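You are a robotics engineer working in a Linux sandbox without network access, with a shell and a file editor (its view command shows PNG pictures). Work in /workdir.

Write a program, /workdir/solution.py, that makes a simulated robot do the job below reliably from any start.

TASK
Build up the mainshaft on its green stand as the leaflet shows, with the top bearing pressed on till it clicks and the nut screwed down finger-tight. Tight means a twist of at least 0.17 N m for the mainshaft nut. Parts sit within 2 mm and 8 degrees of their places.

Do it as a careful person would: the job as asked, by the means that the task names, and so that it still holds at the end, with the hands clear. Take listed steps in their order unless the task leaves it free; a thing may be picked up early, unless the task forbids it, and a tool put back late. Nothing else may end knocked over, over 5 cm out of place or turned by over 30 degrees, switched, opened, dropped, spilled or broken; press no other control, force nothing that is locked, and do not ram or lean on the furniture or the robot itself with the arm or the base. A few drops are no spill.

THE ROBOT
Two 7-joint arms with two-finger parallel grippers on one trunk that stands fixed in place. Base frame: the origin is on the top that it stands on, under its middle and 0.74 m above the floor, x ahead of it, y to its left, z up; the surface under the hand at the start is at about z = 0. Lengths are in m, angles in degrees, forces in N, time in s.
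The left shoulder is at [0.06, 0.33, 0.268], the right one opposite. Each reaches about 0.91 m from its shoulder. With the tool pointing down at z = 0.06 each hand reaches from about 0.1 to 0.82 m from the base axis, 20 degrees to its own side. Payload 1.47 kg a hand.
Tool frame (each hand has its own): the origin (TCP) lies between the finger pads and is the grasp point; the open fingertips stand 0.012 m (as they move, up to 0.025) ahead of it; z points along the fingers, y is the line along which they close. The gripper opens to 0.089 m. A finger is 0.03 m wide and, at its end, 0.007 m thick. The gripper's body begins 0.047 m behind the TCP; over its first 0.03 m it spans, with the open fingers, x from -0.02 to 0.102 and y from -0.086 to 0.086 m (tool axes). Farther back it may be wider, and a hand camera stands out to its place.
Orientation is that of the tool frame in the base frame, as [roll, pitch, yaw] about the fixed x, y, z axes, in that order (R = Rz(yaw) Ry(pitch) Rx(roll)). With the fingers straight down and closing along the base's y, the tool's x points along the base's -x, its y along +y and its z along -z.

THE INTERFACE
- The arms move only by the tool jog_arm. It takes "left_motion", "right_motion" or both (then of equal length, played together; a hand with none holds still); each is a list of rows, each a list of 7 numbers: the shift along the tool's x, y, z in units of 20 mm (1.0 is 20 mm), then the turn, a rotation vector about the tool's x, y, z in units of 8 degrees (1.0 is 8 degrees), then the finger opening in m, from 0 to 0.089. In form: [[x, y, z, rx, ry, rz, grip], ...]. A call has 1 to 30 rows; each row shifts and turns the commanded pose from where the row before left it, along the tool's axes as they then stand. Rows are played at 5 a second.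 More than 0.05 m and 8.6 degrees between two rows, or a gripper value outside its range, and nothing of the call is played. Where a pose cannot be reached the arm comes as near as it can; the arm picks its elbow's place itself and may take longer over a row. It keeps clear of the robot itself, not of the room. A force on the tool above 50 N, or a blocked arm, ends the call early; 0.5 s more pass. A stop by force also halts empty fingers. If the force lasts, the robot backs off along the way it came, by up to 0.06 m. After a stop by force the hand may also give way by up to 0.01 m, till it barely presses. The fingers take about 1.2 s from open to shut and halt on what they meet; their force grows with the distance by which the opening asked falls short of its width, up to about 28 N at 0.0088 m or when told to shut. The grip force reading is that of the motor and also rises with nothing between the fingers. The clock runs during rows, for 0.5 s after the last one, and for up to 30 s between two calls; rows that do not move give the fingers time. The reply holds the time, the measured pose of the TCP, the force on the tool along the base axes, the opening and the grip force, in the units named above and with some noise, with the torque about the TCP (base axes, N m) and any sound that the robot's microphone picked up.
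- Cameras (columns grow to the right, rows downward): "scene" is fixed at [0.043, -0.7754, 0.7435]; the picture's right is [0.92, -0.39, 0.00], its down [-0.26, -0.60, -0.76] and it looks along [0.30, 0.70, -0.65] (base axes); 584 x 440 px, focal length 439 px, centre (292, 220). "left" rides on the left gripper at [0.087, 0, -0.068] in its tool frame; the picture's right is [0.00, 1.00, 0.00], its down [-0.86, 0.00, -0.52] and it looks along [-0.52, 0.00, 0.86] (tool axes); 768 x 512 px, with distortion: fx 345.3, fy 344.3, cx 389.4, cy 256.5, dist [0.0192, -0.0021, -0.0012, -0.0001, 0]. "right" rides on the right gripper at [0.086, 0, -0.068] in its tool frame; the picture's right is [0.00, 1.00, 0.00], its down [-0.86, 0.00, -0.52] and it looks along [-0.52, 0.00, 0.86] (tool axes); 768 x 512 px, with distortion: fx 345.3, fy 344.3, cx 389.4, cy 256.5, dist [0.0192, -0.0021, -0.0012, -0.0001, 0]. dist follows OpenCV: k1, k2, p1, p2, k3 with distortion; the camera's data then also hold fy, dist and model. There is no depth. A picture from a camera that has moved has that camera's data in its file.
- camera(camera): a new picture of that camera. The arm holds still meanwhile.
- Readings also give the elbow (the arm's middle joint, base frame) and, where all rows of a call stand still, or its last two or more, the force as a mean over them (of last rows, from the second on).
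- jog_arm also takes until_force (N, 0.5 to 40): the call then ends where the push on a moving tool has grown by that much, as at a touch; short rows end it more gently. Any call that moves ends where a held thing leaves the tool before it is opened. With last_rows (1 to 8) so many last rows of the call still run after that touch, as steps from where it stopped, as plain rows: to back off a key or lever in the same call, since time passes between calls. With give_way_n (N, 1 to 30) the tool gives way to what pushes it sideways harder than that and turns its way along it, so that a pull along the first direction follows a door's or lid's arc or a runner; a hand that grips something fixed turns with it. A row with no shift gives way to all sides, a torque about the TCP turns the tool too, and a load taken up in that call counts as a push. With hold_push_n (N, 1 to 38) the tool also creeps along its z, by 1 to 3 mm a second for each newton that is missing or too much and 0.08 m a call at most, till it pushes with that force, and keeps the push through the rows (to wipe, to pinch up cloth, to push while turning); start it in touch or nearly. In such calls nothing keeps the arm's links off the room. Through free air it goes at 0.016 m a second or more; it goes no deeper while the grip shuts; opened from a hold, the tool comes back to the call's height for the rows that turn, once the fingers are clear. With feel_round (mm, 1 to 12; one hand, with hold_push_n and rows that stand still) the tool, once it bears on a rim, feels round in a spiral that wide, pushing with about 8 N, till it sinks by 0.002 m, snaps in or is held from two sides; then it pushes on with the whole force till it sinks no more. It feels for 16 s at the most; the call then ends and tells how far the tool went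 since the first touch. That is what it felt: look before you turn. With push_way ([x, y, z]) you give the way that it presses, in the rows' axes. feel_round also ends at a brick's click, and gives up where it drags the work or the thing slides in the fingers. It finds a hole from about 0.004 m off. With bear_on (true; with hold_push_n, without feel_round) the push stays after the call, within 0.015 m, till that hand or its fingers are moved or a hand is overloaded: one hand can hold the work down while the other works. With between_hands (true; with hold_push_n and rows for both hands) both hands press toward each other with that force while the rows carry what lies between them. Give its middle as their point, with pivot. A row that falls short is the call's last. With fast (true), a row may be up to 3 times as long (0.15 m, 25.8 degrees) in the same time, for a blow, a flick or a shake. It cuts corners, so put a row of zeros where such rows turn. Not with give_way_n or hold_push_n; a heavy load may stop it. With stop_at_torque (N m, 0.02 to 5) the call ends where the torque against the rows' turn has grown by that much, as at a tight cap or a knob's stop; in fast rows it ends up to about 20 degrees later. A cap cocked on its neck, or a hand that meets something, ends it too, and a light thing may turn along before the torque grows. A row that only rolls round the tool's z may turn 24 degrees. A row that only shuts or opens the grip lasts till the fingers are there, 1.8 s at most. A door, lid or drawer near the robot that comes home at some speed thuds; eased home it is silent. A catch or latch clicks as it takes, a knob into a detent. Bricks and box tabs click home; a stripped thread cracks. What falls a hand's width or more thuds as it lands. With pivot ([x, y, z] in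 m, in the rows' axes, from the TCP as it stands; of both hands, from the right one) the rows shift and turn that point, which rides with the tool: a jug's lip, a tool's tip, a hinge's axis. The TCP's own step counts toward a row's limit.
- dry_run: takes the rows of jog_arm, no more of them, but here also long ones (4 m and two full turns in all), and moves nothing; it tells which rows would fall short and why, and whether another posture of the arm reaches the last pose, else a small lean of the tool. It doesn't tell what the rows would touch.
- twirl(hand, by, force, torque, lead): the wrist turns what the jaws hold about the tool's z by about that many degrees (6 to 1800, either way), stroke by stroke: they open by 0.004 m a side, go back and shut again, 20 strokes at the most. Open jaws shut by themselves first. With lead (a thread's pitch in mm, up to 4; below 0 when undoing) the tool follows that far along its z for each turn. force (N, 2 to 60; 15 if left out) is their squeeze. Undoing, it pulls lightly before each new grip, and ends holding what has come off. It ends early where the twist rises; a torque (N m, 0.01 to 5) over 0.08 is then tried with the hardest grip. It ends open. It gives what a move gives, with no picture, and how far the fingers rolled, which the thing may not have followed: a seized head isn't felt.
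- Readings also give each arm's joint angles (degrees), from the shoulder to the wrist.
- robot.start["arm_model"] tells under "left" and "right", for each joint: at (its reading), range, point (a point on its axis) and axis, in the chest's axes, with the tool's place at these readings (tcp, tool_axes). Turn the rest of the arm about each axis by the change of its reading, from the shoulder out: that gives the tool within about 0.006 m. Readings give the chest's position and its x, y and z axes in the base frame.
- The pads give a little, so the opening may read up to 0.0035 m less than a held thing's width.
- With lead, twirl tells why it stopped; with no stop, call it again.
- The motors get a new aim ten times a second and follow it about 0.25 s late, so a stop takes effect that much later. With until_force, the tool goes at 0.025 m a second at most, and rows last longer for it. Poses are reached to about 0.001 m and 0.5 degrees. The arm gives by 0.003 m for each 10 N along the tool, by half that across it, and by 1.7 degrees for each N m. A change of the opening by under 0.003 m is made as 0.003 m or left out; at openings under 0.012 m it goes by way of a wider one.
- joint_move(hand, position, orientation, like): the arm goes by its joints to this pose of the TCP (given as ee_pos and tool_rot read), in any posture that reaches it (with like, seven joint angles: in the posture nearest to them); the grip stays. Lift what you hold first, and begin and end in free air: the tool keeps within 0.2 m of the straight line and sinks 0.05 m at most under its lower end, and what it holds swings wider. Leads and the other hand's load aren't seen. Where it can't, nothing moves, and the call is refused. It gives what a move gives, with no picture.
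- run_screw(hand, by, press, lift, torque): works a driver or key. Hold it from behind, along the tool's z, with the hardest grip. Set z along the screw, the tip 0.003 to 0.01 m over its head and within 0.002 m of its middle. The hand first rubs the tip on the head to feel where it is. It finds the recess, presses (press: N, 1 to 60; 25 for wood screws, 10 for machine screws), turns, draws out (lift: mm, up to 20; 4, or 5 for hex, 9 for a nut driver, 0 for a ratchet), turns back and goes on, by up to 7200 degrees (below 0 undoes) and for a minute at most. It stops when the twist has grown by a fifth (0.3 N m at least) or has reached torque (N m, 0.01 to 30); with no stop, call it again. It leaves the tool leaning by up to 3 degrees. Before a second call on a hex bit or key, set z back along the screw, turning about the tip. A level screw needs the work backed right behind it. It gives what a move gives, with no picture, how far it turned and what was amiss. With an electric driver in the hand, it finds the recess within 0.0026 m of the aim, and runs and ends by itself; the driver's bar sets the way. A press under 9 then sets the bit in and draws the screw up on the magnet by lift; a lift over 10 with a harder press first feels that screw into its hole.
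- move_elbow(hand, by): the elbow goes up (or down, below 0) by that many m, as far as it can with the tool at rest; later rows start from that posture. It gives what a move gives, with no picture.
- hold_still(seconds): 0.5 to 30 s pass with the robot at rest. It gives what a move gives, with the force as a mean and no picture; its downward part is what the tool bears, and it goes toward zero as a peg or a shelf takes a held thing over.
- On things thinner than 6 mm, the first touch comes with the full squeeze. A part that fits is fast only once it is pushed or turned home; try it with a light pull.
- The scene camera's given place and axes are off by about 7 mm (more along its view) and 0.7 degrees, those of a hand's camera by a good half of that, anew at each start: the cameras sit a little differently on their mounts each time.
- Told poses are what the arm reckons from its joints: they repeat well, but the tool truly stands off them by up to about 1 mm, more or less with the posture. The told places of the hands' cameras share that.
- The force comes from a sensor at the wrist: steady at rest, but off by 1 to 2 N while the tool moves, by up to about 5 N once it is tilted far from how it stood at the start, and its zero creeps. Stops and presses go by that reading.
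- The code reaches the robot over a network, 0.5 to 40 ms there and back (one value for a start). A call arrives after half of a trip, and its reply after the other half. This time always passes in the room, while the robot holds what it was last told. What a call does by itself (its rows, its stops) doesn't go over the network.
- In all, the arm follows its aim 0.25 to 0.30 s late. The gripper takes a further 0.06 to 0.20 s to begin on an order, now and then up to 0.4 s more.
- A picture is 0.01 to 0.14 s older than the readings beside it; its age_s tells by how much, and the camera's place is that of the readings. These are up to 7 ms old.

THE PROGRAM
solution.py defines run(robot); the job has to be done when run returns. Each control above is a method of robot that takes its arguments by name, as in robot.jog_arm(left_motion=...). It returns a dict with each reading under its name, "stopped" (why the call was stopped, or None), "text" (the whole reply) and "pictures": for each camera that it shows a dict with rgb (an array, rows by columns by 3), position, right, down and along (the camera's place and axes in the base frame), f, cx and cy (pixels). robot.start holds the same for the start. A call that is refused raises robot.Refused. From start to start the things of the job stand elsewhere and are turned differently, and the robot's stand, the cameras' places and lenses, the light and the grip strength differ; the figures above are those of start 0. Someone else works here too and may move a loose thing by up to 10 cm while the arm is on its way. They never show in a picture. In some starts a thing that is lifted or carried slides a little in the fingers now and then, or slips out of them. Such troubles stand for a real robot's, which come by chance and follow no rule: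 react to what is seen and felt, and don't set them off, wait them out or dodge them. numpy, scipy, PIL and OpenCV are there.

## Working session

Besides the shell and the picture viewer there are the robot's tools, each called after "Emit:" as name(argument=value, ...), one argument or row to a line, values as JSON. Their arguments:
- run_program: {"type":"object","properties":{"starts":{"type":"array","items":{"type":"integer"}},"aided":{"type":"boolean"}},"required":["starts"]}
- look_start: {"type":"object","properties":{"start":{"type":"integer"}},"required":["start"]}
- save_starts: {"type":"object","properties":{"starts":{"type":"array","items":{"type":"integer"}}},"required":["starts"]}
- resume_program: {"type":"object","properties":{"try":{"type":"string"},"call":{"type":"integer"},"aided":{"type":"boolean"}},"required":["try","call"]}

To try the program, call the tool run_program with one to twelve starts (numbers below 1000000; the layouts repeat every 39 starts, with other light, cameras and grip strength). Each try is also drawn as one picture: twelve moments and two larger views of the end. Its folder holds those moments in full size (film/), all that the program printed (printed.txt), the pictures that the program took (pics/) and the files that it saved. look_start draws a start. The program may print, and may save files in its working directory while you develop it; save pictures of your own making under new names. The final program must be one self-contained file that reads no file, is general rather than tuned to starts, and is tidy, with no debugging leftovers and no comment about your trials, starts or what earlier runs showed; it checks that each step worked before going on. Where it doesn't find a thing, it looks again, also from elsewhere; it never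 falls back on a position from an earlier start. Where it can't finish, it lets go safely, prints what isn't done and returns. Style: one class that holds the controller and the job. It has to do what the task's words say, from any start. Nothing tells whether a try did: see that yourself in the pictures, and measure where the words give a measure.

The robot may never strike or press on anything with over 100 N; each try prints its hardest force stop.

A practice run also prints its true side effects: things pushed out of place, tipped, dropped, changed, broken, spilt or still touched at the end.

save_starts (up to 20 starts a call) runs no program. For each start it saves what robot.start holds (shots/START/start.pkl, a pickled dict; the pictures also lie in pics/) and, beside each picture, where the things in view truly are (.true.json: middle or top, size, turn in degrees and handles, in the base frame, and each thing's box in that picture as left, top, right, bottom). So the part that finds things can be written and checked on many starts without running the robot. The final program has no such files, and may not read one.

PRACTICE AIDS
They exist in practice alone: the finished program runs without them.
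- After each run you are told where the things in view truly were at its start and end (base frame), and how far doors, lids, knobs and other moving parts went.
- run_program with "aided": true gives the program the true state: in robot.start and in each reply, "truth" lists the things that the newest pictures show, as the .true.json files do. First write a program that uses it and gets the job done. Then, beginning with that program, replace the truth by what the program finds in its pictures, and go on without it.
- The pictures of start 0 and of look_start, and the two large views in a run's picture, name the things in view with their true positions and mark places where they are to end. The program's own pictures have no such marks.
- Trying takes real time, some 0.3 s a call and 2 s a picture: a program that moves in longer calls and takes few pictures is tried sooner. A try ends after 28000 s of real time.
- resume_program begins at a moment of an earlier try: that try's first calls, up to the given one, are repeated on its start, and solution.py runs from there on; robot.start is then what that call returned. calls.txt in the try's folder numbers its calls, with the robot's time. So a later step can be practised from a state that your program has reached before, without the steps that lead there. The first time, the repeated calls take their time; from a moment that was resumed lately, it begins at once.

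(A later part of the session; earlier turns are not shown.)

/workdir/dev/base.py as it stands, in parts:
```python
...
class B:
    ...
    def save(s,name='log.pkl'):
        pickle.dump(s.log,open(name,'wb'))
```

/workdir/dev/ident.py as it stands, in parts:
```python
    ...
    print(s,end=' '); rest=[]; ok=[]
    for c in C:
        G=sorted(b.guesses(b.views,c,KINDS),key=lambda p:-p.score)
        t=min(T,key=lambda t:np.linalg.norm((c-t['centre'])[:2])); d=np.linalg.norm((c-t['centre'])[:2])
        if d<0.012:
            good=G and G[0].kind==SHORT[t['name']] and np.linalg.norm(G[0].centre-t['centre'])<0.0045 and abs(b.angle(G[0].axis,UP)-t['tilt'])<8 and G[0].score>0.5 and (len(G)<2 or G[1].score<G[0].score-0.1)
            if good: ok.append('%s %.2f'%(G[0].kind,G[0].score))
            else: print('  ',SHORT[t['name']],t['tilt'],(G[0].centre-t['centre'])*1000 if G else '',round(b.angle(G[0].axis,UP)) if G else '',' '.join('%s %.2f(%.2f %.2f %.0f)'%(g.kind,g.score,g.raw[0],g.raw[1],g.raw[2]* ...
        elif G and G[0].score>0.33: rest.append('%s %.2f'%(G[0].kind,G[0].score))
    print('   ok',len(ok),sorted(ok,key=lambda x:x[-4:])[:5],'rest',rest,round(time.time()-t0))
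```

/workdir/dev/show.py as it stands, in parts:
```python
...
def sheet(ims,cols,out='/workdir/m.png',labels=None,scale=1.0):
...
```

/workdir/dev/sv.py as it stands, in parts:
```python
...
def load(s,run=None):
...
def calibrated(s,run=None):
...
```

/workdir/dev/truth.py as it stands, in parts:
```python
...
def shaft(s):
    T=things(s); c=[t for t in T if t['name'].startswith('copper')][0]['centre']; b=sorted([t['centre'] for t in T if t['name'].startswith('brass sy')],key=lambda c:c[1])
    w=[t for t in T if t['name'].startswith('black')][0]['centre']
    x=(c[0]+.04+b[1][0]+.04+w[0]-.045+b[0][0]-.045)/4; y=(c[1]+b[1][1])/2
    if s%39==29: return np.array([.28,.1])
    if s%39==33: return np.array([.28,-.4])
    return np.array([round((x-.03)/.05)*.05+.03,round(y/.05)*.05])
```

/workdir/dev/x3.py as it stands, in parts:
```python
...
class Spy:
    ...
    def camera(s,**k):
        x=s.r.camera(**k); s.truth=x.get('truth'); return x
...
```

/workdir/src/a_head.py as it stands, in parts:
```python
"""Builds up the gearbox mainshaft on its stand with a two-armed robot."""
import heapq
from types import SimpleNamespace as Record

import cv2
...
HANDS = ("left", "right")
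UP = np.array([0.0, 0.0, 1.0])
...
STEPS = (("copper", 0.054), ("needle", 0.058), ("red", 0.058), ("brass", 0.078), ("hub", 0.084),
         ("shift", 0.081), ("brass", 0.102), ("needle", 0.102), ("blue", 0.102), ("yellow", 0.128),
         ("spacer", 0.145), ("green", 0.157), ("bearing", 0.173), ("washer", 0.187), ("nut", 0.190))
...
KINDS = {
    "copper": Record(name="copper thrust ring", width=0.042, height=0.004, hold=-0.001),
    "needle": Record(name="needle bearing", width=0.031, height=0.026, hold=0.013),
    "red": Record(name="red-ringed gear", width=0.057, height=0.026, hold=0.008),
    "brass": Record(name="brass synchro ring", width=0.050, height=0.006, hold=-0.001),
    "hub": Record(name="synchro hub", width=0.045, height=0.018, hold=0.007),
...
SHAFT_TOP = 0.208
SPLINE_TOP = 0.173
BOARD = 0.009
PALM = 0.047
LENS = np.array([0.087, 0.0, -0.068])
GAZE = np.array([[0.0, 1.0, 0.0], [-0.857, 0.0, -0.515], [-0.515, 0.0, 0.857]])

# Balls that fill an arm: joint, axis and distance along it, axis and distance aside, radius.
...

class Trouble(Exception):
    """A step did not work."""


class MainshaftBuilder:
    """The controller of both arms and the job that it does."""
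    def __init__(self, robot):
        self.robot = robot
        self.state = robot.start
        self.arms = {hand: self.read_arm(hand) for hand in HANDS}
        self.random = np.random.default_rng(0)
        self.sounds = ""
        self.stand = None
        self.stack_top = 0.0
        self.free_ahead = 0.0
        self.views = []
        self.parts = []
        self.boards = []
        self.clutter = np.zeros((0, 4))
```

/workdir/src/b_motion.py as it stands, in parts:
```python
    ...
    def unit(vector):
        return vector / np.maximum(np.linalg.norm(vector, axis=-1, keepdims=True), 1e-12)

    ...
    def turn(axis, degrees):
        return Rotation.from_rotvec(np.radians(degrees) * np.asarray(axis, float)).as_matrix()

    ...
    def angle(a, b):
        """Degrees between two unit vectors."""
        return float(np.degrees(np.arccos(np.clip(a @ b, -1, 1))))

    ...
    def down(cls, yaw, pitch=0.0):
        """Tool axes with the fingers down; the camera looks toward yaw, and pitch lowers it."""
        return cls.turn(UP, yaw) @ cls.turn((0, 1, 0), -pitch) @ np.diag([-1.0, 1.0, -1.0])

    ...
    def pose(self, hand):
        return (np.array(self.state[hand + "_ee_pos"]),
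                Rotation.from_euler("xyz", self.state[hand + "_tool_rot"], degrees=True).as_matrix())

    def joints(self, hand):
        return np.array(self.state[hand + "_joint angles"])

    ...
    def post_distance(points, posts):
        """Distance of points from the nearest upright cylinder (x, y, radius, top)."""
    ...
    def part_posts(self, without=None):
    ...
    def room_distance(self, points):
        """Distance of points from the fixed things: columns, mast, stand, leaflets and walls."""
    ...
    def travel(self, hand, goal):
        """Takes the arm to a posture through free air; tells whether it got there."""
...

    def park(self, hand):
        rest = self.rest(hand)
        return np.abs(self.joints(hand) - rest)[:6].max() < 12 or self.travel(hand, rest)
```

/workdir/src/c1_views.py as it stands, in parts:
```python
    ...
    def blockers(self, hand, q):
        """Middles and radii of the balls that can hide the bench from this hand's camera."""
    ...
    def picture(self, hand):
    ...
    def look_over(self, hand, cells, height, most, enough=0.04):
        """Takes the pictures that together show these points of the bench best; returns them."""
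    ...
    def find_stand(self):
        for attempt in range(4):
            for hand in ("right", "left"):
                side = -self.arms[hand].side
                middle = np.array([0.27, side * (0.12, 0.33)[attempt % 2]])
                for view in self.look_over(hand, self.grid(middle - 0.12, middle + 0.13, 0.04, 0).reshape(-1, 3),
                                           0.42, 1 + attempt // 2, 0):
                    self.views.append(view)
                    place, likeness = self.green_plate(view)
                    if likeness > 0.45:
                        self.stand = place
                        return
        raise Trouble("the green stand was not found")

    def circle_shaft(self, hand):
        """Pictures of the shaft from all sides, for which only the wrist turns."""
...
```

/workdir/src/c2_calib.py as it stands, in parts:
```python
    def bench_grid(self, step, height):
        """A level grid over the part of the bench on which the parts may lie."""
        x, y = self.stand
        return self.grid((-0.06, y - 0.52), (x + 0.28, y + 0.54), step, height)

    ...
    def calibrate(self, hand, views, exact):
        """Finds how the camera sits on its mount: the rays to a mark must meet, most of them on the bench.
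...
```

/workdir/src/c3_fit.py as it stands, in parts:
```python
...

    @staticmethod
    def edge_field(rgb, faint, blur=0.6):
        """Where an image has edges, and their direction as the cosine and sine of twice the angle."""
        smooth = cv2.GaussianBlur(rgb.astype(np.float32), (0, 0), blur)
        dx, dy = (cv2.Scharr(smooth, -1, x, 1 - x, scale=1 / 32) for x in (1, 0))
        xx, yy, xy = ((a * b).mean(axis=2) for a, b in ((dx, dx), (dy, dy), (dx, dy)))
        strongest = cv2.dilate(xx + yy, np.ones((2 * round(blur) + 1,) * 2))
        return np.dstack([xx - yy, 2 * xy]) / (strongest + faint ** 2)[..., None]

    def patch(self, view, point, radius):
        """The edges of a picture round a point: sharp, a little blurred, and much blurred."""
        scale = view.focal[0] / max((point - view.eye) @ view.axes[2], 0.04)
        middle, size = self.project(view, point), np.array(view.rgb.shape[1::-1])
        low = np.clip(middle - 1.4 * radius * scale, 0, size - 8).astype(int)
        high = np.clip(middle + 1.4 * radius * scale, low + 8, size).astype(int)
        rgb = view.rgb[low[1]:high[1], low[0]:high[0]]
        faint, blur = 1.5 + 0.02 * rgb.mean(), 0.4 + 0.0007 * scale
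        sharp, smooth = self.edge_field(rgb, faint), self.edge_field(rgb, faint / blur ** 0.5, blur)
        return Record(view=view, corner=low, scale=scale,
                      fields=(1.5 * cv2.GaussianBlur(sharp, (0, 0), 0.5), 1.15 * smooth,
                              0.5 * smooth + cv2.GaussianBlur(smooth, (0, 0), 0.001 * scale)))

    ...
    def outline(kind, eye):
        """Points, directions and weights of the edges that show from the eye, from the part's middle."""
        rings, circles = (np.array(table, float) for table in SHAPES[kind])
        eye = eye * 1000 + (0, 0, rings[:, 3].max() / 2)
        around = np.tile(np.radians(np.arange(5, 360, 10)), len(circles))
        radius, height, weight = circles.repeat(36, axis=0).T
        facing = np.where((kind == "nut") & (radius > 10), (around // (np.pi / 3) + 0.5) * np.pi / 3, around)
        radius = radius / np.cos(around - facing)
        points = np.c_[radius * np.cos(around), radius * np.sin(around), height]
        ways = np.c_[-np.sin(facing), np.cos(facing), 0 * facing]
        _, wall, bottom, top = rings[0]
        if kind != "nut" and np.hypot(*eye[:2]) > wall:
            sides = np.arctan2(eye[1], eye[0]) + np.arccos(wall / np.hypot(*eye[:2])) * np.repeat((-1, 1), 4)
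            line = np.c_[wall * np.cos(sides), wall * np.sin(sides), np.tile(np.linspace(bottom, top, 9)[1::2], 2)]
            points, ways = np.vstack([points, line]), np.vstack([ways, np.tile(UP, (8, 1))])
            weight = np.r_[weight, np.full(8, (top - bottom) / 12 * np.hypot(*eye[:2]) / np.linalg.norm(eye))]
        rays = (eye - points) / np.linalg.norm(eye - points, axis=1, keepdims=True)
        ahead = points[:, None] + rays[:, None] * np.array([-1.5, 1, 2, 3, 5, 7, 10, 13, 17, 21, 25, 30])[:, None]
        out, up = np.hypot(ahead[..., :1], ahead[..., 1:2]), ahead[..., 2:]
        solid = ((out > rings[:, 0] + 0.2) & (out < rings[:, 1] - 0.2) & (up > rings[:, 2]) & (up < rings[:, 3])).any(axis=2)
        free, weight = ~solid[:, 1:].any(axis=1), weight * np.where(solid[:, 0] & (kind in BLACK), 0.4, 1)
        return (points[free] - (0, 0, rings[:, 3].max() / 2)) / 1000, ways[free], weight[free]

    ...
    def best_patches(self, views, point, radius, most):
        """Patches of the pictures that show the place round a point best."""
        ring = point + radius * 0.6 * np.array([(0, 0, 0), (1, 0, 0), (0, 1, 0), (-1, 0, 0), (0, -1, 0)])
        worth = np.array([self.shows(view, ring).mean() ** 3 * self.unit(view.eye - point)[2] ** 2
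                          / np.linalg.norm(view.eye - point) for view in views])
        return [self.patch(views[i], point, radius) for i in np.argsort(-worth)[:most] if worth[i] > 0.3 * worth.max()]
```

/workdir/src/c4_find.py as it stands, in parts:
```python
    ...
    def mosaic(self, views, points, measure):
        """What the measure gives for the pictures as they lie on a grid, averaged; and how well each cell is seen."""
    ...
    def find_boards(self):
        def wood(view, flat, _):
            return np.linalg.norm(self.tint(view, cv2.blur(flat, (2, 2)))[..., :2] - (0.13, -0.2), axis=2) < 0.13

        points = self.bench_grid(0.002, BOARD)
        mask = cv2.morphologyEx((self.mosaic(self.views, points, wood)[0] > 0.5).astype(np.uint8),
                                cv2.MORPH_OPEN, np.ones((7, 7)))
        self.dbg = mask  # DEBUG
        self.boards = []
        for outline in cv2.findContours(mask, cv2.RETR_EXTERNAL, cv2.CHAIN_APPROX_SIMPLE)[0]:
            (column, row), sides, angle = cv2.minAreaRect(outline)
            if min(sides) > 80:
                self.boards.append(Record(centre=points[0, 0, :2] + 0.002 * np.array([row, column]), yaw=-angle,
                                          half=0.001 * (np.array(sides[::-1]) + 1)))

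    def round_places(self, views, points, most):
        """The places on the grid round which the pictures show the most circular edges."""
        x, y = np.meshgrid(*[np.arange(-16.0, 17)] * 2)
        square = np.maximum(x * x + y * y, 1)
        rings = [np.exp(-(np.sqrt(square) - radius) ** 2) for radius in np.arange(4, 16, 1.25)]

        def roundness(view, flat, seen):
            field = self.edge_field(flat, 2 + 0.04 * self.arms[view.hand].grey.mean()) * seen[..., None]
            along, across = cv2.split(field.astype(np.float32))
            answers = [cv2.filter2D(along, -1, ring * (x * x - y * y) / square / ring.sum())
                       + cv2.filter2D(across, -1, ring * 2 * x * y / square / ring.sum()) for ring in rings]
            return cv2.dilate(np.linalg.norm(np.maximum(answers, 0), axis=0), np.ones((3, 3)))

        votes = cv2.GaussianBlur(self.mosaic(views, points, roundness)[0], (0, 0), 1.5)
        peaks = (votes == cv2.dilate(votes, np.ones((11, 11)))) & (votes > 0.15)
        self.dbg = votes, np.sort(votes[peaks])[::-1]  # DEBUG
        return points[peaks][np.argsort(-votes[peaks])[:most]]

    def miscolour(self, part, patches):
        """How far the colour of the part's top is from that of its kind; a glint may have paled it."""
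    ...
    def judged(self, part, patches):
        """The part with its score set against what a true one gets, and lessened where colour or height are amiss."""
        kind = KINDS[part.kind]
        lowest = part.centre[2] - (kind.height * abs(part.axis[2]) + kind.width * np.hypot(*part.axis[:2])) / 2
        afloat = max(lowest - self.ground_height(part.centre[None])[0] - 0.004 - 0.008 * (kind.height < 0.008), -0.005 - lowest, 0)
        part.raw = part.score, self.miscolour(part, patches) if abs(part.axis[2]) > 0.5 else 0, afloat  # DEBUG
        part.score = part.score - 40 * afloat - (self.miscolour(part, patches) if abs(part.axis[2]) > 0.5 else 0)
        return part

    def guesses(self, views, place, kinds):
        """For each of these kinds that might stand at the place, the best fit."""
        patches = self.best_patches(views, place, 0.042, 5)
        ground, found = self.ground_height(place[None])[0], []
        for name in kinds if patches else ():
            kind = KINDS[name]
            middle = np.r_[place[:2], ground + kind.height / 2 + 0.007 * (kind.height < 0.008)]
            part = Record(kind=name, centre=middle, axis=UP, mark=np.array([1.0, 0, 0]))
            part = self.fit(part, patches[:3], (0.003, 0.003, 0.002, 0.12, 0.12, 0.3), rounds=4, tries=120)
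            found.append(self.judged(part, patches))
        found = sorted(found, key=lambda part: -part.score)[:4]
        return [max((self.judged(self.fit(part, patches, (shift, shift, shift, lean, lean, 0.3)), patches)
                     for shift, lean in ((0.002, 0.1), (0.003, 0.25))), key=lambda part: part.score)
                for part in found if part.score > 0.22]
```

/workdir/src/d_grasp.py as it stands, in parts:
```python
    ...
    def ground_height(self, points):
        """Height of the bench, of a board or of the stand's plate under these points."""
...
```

View /workdir/m.png

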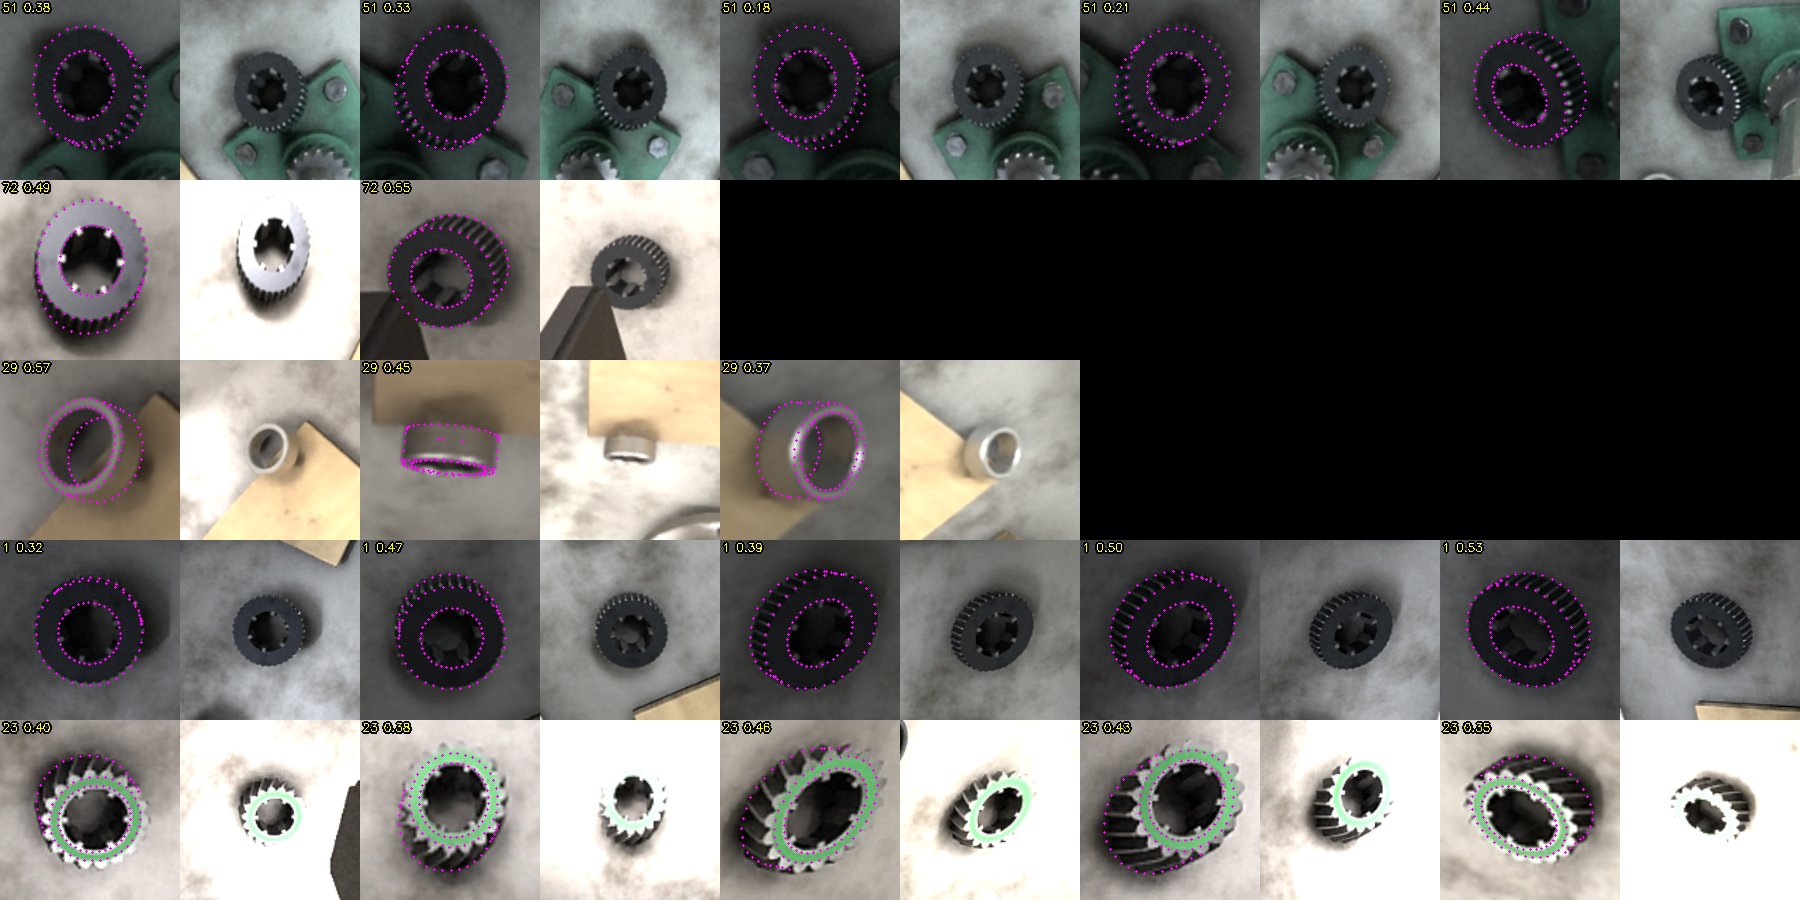

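```bash
cd /workdir; python3 - <<'E'
p='src/c3_fit.py'; s=open(p).read()
i=s.index('    @staticmethod\n    def edge_field'); j=s.index('    def patch(')
s=s[:i]+'''    @staticmethod
    def edge_field(rgb, blur=0.6, faint=0.018):
        """Where an image has edges, and their direction as the cosine and sine of twice the angle."""
        smooth = cv2.GaussianBlur(rgb.astype(np.float32), (0, 0), blur)
        grey = smooth.mean(axis=2)
        dx, dy = (cv2.Scharr(1.8 * smooth - 0.8 * grey[..., None], -1, x, 1 - x, scale=1 / 32) for x in (1, 0))
        xx, yy, xy = ((a * b).mean(axis=2) for a, b in ((dx, dx), (dy, dy), (dx, dy)))
        strongest = cv2.dilate(xx + yy, np.ones((2 * round(blur) + 1,) * 2))
        least = (faint * (grey + 10)) ** 2 / (blur + 0.4) + 2 * np.percentile((xx + yy)[::2, ::2], 35)
        return (np.dstack([xx - yy, 2 * xy]) / (strongest + least)[..., None]).astype(np.float32)

'''+s[j:]
s=s.replace('''        faint, blur = 1.5 + 0.02 * rgb.mean(), 0.4 + 0.0007 * scale
        sharp, smooth = self.edge_field(rgb, faint), self.edge_field(rgb, faint / blur ** 0.5, blur)
''','''        sharp, smooth = self.edge_field(rgb), self.edge_field(rgb, 0.4 + 0.0007 * scale)
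''')
open(p,'w').write(s)
p='src/c4_find.py'; s=open(p).read()
s=s.replace("self.edge_field(flat, 2 + 0.04 * self.arms[view.hand].grey.mean()) * seen[..., None]\n            along, across = cv2.split(field.astype(np.float32))","self.edge_field(flat, faint=0.06) * seen[..., None]\n            along, across = cv2.split(field)")
open(p,'w').write(s)
p='dev/ident.py'; s=open(p).read()
s=s.replace("    for c in C:\n","    rank=0\n    for n,c in enumerate(C):\n").replace("        if d<0.012:\n","        if d<0.012:\n            rank=n\n").replace("print('   ok',len(ok),","print('   ok',len(ok),'rank',rank,")
open(p,'w').write(s)
E
python3 dev/ident.py 1 4 9 17 28 29 61 > o1.txt & python3 dev/ident.py 47 51 72 23 42 44 > o0.txt; wait; cat o0.txt o1.txt
```

```text
47    ok 15 rank 14 ['hub 0.60', 'shift 0.64', 'needle 0.64', 'nut 0.64', 'green 0.69'] rest ['needle 0.35', 'needle 0.50'] 18
51    hub 22 [ 4.2  0.1 -5.2] 10 hub 0.28(0.28 0.00 0) needle 0.27(0.27 0.00 0)
   ok 14 rank 15 ['shift 0.61', 'needle 0.64', 'spacer 0.70', 'needle 0.71', 'red 0.81'] rest ['needle 0.43'] 17
72    spacer 0 [ 1.1  0.5 -1.5] 3 spacer 0.61(0.61 0.00 0) washer 0.56(0.56 0.00 0) nut 0.51(0.51 0.00 0)
   ok 14 rank 14 ['shift 0.59', 'hub 0.59', 'nut 0.65', 'needle 0.68', 'needle 0.75'] rest ['needle 0.49'] 15
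23    ok 15 rank 14 ['green 0.58', 'hub 0.58', 'shift 0.66', 'needle 0.67', 'needle 0.70'] rest ['washer 0.47'] 16
42    ok 15 rank 14 ['shift 0.58', 'hub 0.62', 'needle 0.65', 'needle 0.66', 'nut 0.70'] rest [] 15
44    hub 0 [-0.2  0.3  0.2] 3 hub 0.48(0.48 0.00 0) shift 0.25(0.30 0.05 0) needle 0.21(0.21 0.00 0)
   ok 14 rank 14 ['shift 0.68', 'red 0.71', 'needle 0.76', 'green 0.78', 'spacer 0.79'] rest ['needle 0.42'] 18
1    spacer 0 [-0.8 -0.5  0.6] 6 spacer 0.70(0.70 0.00 0) needle 0.63(0.63 0.00 0) washer 0.50(0.51 0.01 0)
   hub 0 [-0.8 -0.6 -0.1] 5 hub 0.49(0.49 0.00 0) needle 0.19(0.19 0.00 0) shift 0.06(0.31 0.00 6)
   needle 21 [-1.8  2.2 -0.3] 13 needle 0.47(0.47 0.00 0) washer 0.26(0.26 0.00 0) hub 0.23(0.24 0.00 0)
   ok 12 rank 14 ['shift 0.62', 'needle 0.70', 'nut 0.72', 'brass 0.85', 'red 0.85'] rest ['spacer 0.57'] 16
4    ok 15 rank 14 ['hub 0.63', 'needle 0.73', 'shift 0.74', 'needle 0.76', 'nut 0.81'] rest ['nut 0.37'] 15
9    ok 15 rank 14 ['nut 0.62', 'shift 0.63', 'needle 0.65', 'hub 0.66', 'spacer 0.70'] rest [] 14
17    hub 0 [ 0.3 -1.  -0.1] 0 hub 0.49(0.49 0.00 0) needle 0.29(0.29 0.00 0) bearing 0.21(0.21 0.00 0)
   needle 90 [-2.5  0.5  0.3] 12 needle 0.33(0.33 0.00 0) hub 0.24(0.24 0.00 0) washer 0.22(0.22 0.00 0)
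   ok 13 rank 18 ['shift 0.64', 'nut 0.65', 'needle 0.68', 'spacer 0.78', 'red 0.79'] rest ['needle 0.34', 'spacer 0.53'] 19
28    spacer 0 [-0.6 -0.8 -4.8] 1 spacer 0.63(0.63 0.00 0) bearing 0.45(0.50 0.04 0) hub 0.41(0.56 0.15 0)
   ok 14 rank 14 ['hub 0.58', 'needle 0.59', 'shift 0.63', 'red 0.72', 'yellow 0.72'] rest [] 14
29    needle 0 [ 1.7  0.9 -1. ] 10 needle 0.70(0.70 0.00 0) washer 0.38(0.40 0.02 0) bearing 0.35(0.35 0.00 0)
   spacer 30 [-4.4 -3.2 -8.5] 13 spacer 0.64(0.64 0.00 0) needle 0.59(0.65 0.00 1) washer 0.53(0.53 0.00 0)
   ok 13 rank 16 ['hub 0.60', 'shift 0.69', 'brass 0.82', 'needle 0.82', 'red 0.83'] rest ['needle 0.42', 'spacer 0.37', 'spacer 0.40'] 20
61    ok 15 rank 14 ['hub 0.62', 'spacer 0.63', 'shift 0.70', 'needle 0.73', 'nut 0.79'] rest [] 8
```

```bash
cd /workdir; python3 - <<'E'
p='src/c4_find.py'; s=open(p).read()
i=s.index('    def guesses(')
s=s[:i]+'''    def guesses(self, views, place, kinds):
        """The likeliest fits of parts of these kinds that stand or lean at the place."""
        patches = self.best_patches(views, place, 0.042, 5)
        ground, found = self.ground_height(place[None])[0], []
        for name in kinds if patches else ():
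            kind = KINDS[name]
            middle = np.r_[place[:2], ground + kind.height / 2 + 0.007 * (kind.height < 0.008)]
            part = Record(kind=name, centre=middle, axis=UP, mark=np.array([1.0, 0, 0]))
            part = self.fit(part, patches[:3], (0.003, 0.003, 0.002, 0.12, 0.12, 0.3), rounds=4, tries=120)
            found.append(self.judged(part, patches))
        return [self.refit(part, patches, ((0.002, 0.1), (0.003, 0.25)))
                for part in sorted(found, key=lambda part: -part.score)[:4] if part.score > 0.2]

    def lying_guesses(self, views, place, kinds):
        """The likeliest fits of parts of these kinds that lie on their side at the place."""
        patches, found = self.best_patches(views, place, 0.042, 5), []
        for name in kinds if patches else ():
            middle = np.r_[place[:2], self.ground_height(place[None])[0] + KINDS[name].width / 2]
            starts = [self.fit(Record(kind=name, centre=middle, axis=axes[:, 0], mark=axes[:, 1]), patches[:3],
                               (0.004, 0.004, 0.001, 0.03, 0.03, 0.2), rounds=4, tries=120)
                      for axes in (self.turn(UP, yaw) for yaw in range(0, 360, 30))]
            found.append(self.refit(max(starts, key=lambda part: part.score), patches, ((0.002, 0.1),)))
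        return found

    def refit(self, part, patches, doubts):
        """The best of several fits, one for each doubt about the part's place (m) and lean (radians)."""
        fits = [self.fit(part, patches, (shift, shift, shift, lean, lean, 0.25)) for shift, lean in doubts]
        return max((self.judged(fit, patches) for fit in fits), key=lambda fit: fit.score)

    def find_parts(self):
        """Finds the parts that are still needed in the pictures of the bench."""
        places = [(place, min(roundness, 0.7)) for place, roundness in self.round_places(self.bench_grid(0.002, 0.022))
                  if np.linalg.norm(place[:2] - self.stand) > 0.036]
        guesses, self.parts = [], []
        for guess, count in ((self.guesses, len(self.needed) + 8), (self.lying_guesses, len(self.needed) + 20)):
            sure = [part for part in self.parts if part.score > 0.58 - 0.12 * (part.kind == "hub")]
            kinds = Counter(self.needed) - Counter(part.kind for part in sure)
            for place, roundness in places[:count]:
                if self.stands_apart(place, sure):
                    guesses += [(part.score + 0.5 * roundness, part) for part in guess(self.views, place, kinds)]
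            self.parts = []
            for merit, part in sorted(guesses, key=lambda pair: -pair[0]):
                if (merit > 0.5 and self.stands_apart(part.centre, self.parts)
                        and sum(other.kind == part.kind for other in self.parts) < self.needed.count(part.kind)):
                    self.parts.append(part)
        for part in self.parts:
            self.set_level(part)

    @staticmethod
    def stands_apart(place, parts):
        return all(np.linalg.norm((place - part.centre)[:2]) > KINDS[part.kind].width / 2 + 0.005 for part in parts)

    def set_level(self, part, eye=None):
        """Takes a part that hardly leans as level, and as resting on the ground or the pedestal just under it."""
        if self.angle(part.axis, UP) < 7:
            part.axis, part.mark = UP, self.unit(part.mark * (1, 1, 0))
            ground, height = self.ground_height(part.centre[None])[0], KINDS[part.kind].height
            errors = np.array([0, ground, BOARD + PEDESTAL * (height < 0.008)]) + height / 2 - part.centre[2]
            error, ray = errors[np.argmin(np.abs(errors))], UP if eye is None else eye - part.centre
            part.centre = part.centre + (abs(error) < 0.0035) * error * ray / ray[2]

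    def find_clutter(self):
        """Marks what else stands on the bench, and the bare places on which a part can be put down."""
        def strange(view, flat, _):
            tint = self.tint(view, flat)
            rough = cv2.blur(np.abs(tint[..., 2] - cv2.blur(tint[..., 2], (3, 3))), (3, 3))
            return (np.linalg.norm(tint[..., :2] - on_board[..., None] * WOOD, axis=2) > 0.12) | (rough > 0.06)

        points = self.bench_grid(0.004, 0.012)
        on_board = self.ground_height(points) > 0
        odd, weights = self.mosaic(self.views, points, strange)
        known = np.minimum(self.room_distance(points), self.post_distance(points, self.part_posts()))
        edges = cv2.morphologyEx(on_board.astype(np.uint8), cv2.MORPH_GRADIENT, np.ones((5, 5))) > 0
        on_plate = (np.abs(points[..., :2] - self.stand) < 0.06).all(axis=-1)
        other = ndimage.binary_opening((odd > 0.6) & (known > 0.015) & ~edges & ~on_plate, np.ones((2, 2)))
        spots = points[::2, ::2][other[::2, ::2]]
        self.clutter = np.c_[spots[:, :2], np.tile((0.005, 0.085), (len(spots), 1))]
        room = 0.004 * ndimage.distance_transform_edt(np.pad((odd < 0.4) & (weights > 0.05) & ~edges & ~on_plate, 1))
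        self.bare = points[::6, ::6][room[1:-1:6, 1:-1:6] > 0.042]
        self.dbg = odd, other, room[1:-1, 1:-1] > 0.042  # DEBUG

    def locate_shaft(self, hand, views):
        """Finds the shaft's tip as this arm reckons it, in its pictures from all sides."""
        tip = Record(kind="tip", centre=np.r_[self.stand, SHAFT_TOP - 0.01], axis=UP, mark=np.array([1.0, 0, 0]))
        patches = [self.patch(Record(**{**vars(view), "blockers": NOTHING}), tip.centre, 0.035) for view in views]
        fits = [self.fit(tip, patches, (0.006, 0.006, 0.0007, 1e-4, 1e-4, 1e-4), tries=300) for _ in range(4)]
        tip = max(fits, key=lambda fit: fit.score)
        print("tip", hand, (tip.centre * 1000).round(1), [round(f.score, 2) for f in fits])  # DEBUG
        if tip.score < 0.35:
            raise RuntimeError("the shaft's tip was not found")
        self.arms[hand].shaft = self.stand = tip.centre[:2]

    def survey(self, height=0.3):
        """Looks the bench over with both hands; a hand that does so for the first time also checks its camera."""
        self.views = []
        cells = self.bench_grid(0.03, 0.015)[2:-1, 1:-1].reshape(-1, 3)
        for hand, arm in sorted(self.arms.items(), key=lambda item: self.parked(item[0])):
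            self.park(HANDS[hand == "left"])
            circle = self.circle_shaft(hand) if arm.grey is None else []
            views = circle + self.look_over(hand, cells[cells[:, 1] * arm.side < 0.04], height, 8)
            if arm.grey is None and len(views) > 2:
                self.calibrate(hand, views, len(circle))
                if circle:
                    self.locate_shaft(hand, circle)
            self.views += views if arm.grey is not None else []
        self.study()

    def study(self):
        self.find_boards()
        self.find_parts()
        self.find_clutter()

    def sight(self, hand, part, doubts):
        """Takes a close picture of a part and sets its pose right; tells whether it is still there."""
        patch = self.patch(self.picture(hand), part.centre, 0.05)
        fit = self.refit(part, [patch], doubts)
        self.report_fit("sight", fit, patch)  # DEBUG
        if fit.score < 0.42 - 0.08 * (part.kind == "hub"):
            return False
        self.set_level(fit, patch.view.eye)
        vars(part).update(vars(fit))
        return True

    def measure_held(self, hand):
        """Finds how the held part sits between the fingers."""
        held, (place, axes) = self.arms[hand].held, self.pose(hand)
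        part = Record(kind=held.kind, centre=place + axes @ held.centre, axis=axes @ held.axis, mark=axes @ held.mark)
        view = self.picture(hand)
        view.blockers = NOTHING
        patches = [self.patch(view, part.centre, 0.045)]
        near, *far = [self.fit(part, patches, (shift, 0.0004, shift, 0.008, lean, 0.02), axes)
                      for shift, lean in ((0.001, 0.03), (0.003, 0.1), (0.006, 0.2), (0.006, 0.2), (0.008, 0.4))]
        far = max(far, key=lambda fit: fit.score)
        fit = far if far.score > near.score + 0.06 else near
        self.report_fit("held%s" % ("" if fit is near else " FAR"), fit, patches[0])  # DEBUG
        if fit.score < 0.3:
            raise RuntimeError(f"the {KINDS[held.kind].name} does not sit well in the fingers")
        ray = self.unit(fit.centre - view.eye)
        centre = fit.centre + (fit is near) * 0.5 * ray * (ray @ (part.centre - fit.centre))
        held.centre, held.mark = axes.T @ (centre - place) * (1, 0, 1), axes.T @ fit.mark
        held.axis = self.unit(axes.T @ fit.axis * (1, 0, 1))

    def find_on_shaft(self, hand, name, seat):
        """The part of this kind that a picture shows on the shaft, at or over its seat."""
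        arm, kind = self.arms[hand], KINDS[name]
        view = self.picture(hand)
        view.blockers = (np.array([(*arm.shaft, z) for z in np.arange(0.06, SHAFT_TOP - 0.005, 0.004)]),)
        view.blockers += (np.where(view.blockers[0][:, 2] < SPLINE_TOP, 0.012, 0.0075),)
        fits = []
        for underside in np.arange(seat, SHAFT_TOP + 0.004, 0.008):
            part = Record(kind=name, centre=np.r_[arm.shaft, underside + kind.height / 2], axis=UP, mark=np.array([1.0, 0, 0]))
            patches = [self.patch(view, part.centre, 0.04)]
            fits.append(self.fit(part, patches, (0.0006, 0.0006, 0.003, 0.04, 0.04, 0.3), rounds=6, tries=100))
            fits[-1].score -= self.miscolour(fits[-1], patches)
        self.dbg = fits  # DEBUG
        best = max(fits, key=lambda fit: fit.score + 0.06 * (fit is fits[0]))
        self.report_fit("on shaft", best, self.patch(view, best.centre, 0.04))  # DEBUG
        return best
'''
s=s.replace('''    def round_places(self, views, points, most):
        """The places on the grid round which the pictures show the most circular edges."""''','''    def round_places(self, points):
        """The places on the grid round which the pictures show circular edges, and how clearly; the best first."""''')
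s=s.replace("self.mosaic(views, points, roundness)","self.mosaic(self.views, points, roundness)")
s=s.replace('''        self.dbg = votes, np.sort(votes[peaks])[::-1]  # DEBUG
        return points[peaks][np.argsort(-votes[peaks])[:most]]''','''        return sorted(zip(points[peaks], votes[peaks]), key=lambda pair: -pair[1])''')
s=s.replace("- (0.13, -0.2), axis=2) < 0.13","- WOOD, axis=2) < 0.13").replace("        self.dbg = mask  # DEBUG\n","")
s=s.replace('''"""The part with its score set against what a true one gets, and lessened where colour or height are amiss."""''','''"""The part with its score lessened where its colour or its height over the ground is amiss."""''')
s=s.replace("0.008 * (kind.height < 0.008), -0.005","PEDESTAL * (kind.height < 0.008), -0.005")
open(p,'w').write(s)

p='src/a_head.py'; s=open(p).read()
s=s.replace('''class Trouble(Exception):
    """A step did not work."""


''','')
s=s.replace("import heapq\n","import heapq\nfrom collections import Counter\n")
s=s.replace("BOARD = 0.009\n","BOARD = 0.009\nPEDESTAL = 0.008\nWOOD = (0.13, -0.2)\nNOTHING = (np.zeros((0, 3)), np.zeros(0))\n")
s=s.replace("        self.clutter = np.zeros((0, 4))\n","        self.clutter = np.zeros((0, 4))\n        self.bare = np.zeros((0, 3))\n        self.needed = [name for name, _ in STEPS]\n")
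open(p,'w').write(s)
p='src/b_motion.py'; s=open(p).read()
s=s.replace('''    def park(self, hand):
        rest = self.rest(hand)
        return np.abs(self.joints(hand) - rest)[:6].max() < 12 or self.travel(hand, rest)
''','''    def parked(self, hand):
        return np.abs(self.joints(hand) - self.rest(hand))[:6].max() < 12

    def park(self, hand):
        return self.parked(hand) or self.travel(hand, self.rest(hand))
''')
open(p,'w').write(s)
for p in ('src/c1_views.py','src/e_job.py'):
    s=open(p).read().replace('raise Trouble','raise RuntimeError'); open(p,'w').write(s)
p='src/c3_fit.py'; s=open(p).read()
s=s.replace('''        if kind != "nut" and np.hypot(*eye[:2]) > wall:
            sides = np.arctan2(eye[1], eye[0]) + np.arccos(wall / np.hypot(*eye[:2])) * np.repeat((-1, 1), 4)
            line = np.c_[wall * np.cos(sides), wall * np.sin(sides), np.tile(np.linspace(bottom, top, 9)[1::2], 2)]
            points, ways = np.vstack([points, line]), np.vstack([ways, np.tile(UP, (8, 1))])
            weight = np.r_[weight, np.full(8, (top - bottom) / 12 * np.hypot(*eye[:2]) / np.linalg.norm(eye))]
''','''        aside = np.hypot(*eye[:2])
        sides = np.arctan2(eye[1], eye[0]) + np.arccos(min(wall / aside, 1)) * np.array([-1, 1])
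        if kind == "nut":
            sides, wall = np.radians(np.arange(0, 360, 60)), wall / np.cos(np.pi / 6)
        lines = [(wall * np.cos(side), wall * np.sin(side), z) for side in sides for z in np.linspace(bottom, top, 9)[1::2]]
        points, ways = np.vstack([points, lines]), np.vstack([ways, np.tile(UP, (len(lines), 1))])
        weight = np.r_[weight, np.full(len(lines), (top - bottom) / 10 * aside / np.linalg.norm(eye))]
''')
open(p,'w').write(s)
E
cat > dev/ident.py <<'E'
import sys,os; os.environ['OMP_NUM_THREADS']=os.environ['OPENBLAS_NUM_THREADS']='1'; sys.path.insert(0,'/workdir/dev')
from sv import *
cv2.setNumThreads(1)
np.set_printoptions(suppress=True,precision=1,linewidth=220)
for s in map(int,sys.argv[1:]):
    b=calibrated(s); t0=time.time()
    for h in HANDS:
        C=[v for v in b.views if v.hand==h and v.tag=='circle']
        if C: b.locate_shaft(h,C)
    b.study()
    T=[t for t in b.truth if t['name'] in SHORT]; out=[]
    for p in b.parts:
        t=min(T,key=lambda t:np.linalg.norm(p.centre-t['centre'])); d=(p.centre-t['centre'])*1000
        if SHORT[t['name']]!=p.kind or np.linalg.norm(d)>3 or abs(b.angle(p.axis,UP)-t['tilt'])>6 or p.score<0.55: out.append('%s/%s %s %.0f/%.0f %.2f'%(p.kind,SHORT[t['name']],d,b.angle(p.axis,UP),t['tilt'],p.score))
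    print(s,shaft(s)*1000,len(b.parts),out,'clutter',len(b.clutter),'bare',len(b.bare),round(time.time()-t0))
    odd,other,room=b.dbg; np.save(f'/tmp/cl{s}.npy',np.dstack([other*255,odd*200,room*200])[::-1,::-1])
E
python3 dev/ident.py 1 4 9 17 28 29 61 > o1.txt 2>&1 & python3 dev/ident.py 47 51 72 23 42 44 > o0.txt 2>&1; wait; cat o0.txt o1.txt; python3 -c "
import sys; sys.path.insert(0,'dev'); from show import *; import numpy as np
S=(1,4,9,17,28,29,61,47,51,72,23,42); sheet([np.load(f'/tmp/cl{s}.npy').astype(np.float32) for s in S],4,labels=S,scale=1.6)"
```

```text
tip left [ 279.7 -101.1  198. ] [np.float64(0.47), np.float64(0.47), np.float64(0.47), np.float64(0.47)]
tip right [280.1 -98.7 197.7] [np.float64(0.48), np.float64(0.48), np.float64(0.48), np.float64(0.48)]
47 [ 280. -100.] 15 ['red/needle [-66.4  64.9  21.4] 94/0 0.55'] clutter 698 bare 150 16
tip left [280.9   0.4 197.6] [np.float64(0.48), np.float64(0.48), np.float64(0.48), np.float64(0.48)]
tip right [279.4   0.8 197.7] [np.float64(0.46), np.float64(0.46), np.float64(0.46), np.float64(0.46)]
51 [280.   0.] 15 ['hub/needle [ 230.7 -169.5    2.5] 102/0 0.65'] clutter 699 bare 129 17
tip right [ 280.6 -399.5  197.6] [np.float64(0.46), np.float64(0.46), np.float64(0.46), np.float64(0.46)]
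72 [ 280. -400.] 15 ['blue/blue [-1.   1.2  4.6] 0/0 1.06', 'hub/hub [7.5 5.7 0.2] 13/0 0.56'] clutter 700 bare 123 12
tip left [280.  -49.9 198.1] [np.float64(0.46), np.float64(0.46), np.float64(0.46), np.float64(0.46)]
tip right [280.  -49.9 197.3] [np.float64(0.47), np.float64(0.47), np.float64(0.47), np.float64(0.47)]
23 [280. -50.] 15 ['green/washer [  7.  212.7   0.6] 87/0 0.82', 'shift/shift [-0.8 -0.2 -3.6] 0/0 0.66'] clutter 747 bare 73 15
tip left [ 279.2 -101.4  198.2] [np.float64(0.43), np.float64(0.43), np.float64(0.43), np.float64(0.43)]
tip right [ 281.  -100.2  197.2] [np.float64(0.46), np.float64(0.46), np.float64(0.46), np.float64(0.46)]
42 [ 280. -100.] 15 [] clutter 683 bare 145 14
tip left [230.6 -50.6 197.5] [np.float64(0.47), np.float64(0.47), np.float64(0.47), np.float64(0.47)]
tip right [230.2 -48.7 198.1] [np.float64(0.49), np.float64(0.49), np.float64(0.49), np.float64(0.49)]
44 [230. -50.] 15 ['hub/hub [-0.3  0.8  0. ] 0/0 0.49'] clutter 673 bare 101 13
tip left [279.    0.2 197.3] [np.float64(0.53), np.float64(0.53), np.float64(0.53), np.float64(0.53)]
tip right [280.2  -0.7 197.7] [np.float64(0.47), np.float64(0.47), np.float64(0.47), np.float64(0.47)]
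1 [280.   0.] 15 ['needle/bearing [-244.8 -111.9    8.5] 95/0 0.71', 'hub/hub [-1.  -0.4  0. ] 0/0 0.49'] clutter 722 bare 134 15
tip left [ 278.5 -100.   198.3] [np.float64(0.44), np.float64(0.44), np.float64(0.44), np.float64(0.43)]
tip right [ 279.6 -100.5  196.8] [np.float64(0.47), np.float64(0.47), np.float64(0.47), np.float64(0.47)]
4 [ 280. -100.] 15 [] clutter 679 bare 146 13
tip right [ 230.4 -350.   197.8] [np.float64(0.42), np.float64(0.42), np.float64(0.42), np.float64(0.42)]
9 [ 230. -350.] 15 [] clutter 665 bare 107 14
tip left [278.8  -0.1 198.1] [np.float64(0.49), np.float64(0.49), np.float64(0.49), np.float64(0.49)]
tip right [280.8  -1.  197.4] [np.float64(0.51), np.float64(0.51), np.float64(0.51), np.float64(0.51)]
17 [280.   0.] 15 ['needle/needle [-238.  -160.4    0.9] 95/90 0.71', 'hub/hub [ 0.3 -0.9  0. ] 0/0 0.49'] clutter 722 bare 146 16
tip right [ 229.5 -251.3  195.9] [np.float64(0.42), np.float64(0.42), np.float64(0.46), np.float64(0.46)]
28 [ 230. -250.] 15 ['washer/washer [-1.4  1.3 -2.1] 7/0 0.70', 'shift/shift [ 0.3 -1.6 -3.8] 0/0 0.64', 'spacer/spacer [-0.6 -0.9 -4.6] 0/0 0.63', 'needle/needle [ 1.6 -0.2 -1.8] 14/0 0.59'] clutter 672 bare 115 12
tip left [279.6 100.2 198.8] [np.float64(0.51), np.float64(0.51), np.float64(0.51), np.float64(0.51)]
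tip right [279.8 100.7 198.9] [np.float64(0.47), np.float64(0.47), np.float64(0.46), np.float64(0.47)]
29 [280. 100.] 15 ['needle/needle [ 1.9  0.2 -0.5] 9/0 0.69', 'spacer/spacer [-4.2 -2.6 -6.4] 13/30 0.65'] clutter 657 bare 171 14
tip left [ 281.2 -199.5  198.6] [np.float64(0.48), np.float64(0.48), np.float64(0.48), np.float64(0.48)]
tip right [ 278.9 -200.1  197.4] [np.float64(0.53), np.float64(0.53), np.float64(0.53), np.float64(0.53)]
61 [ 280. -200.] 15 [] clutter 631 bare 161 13
```

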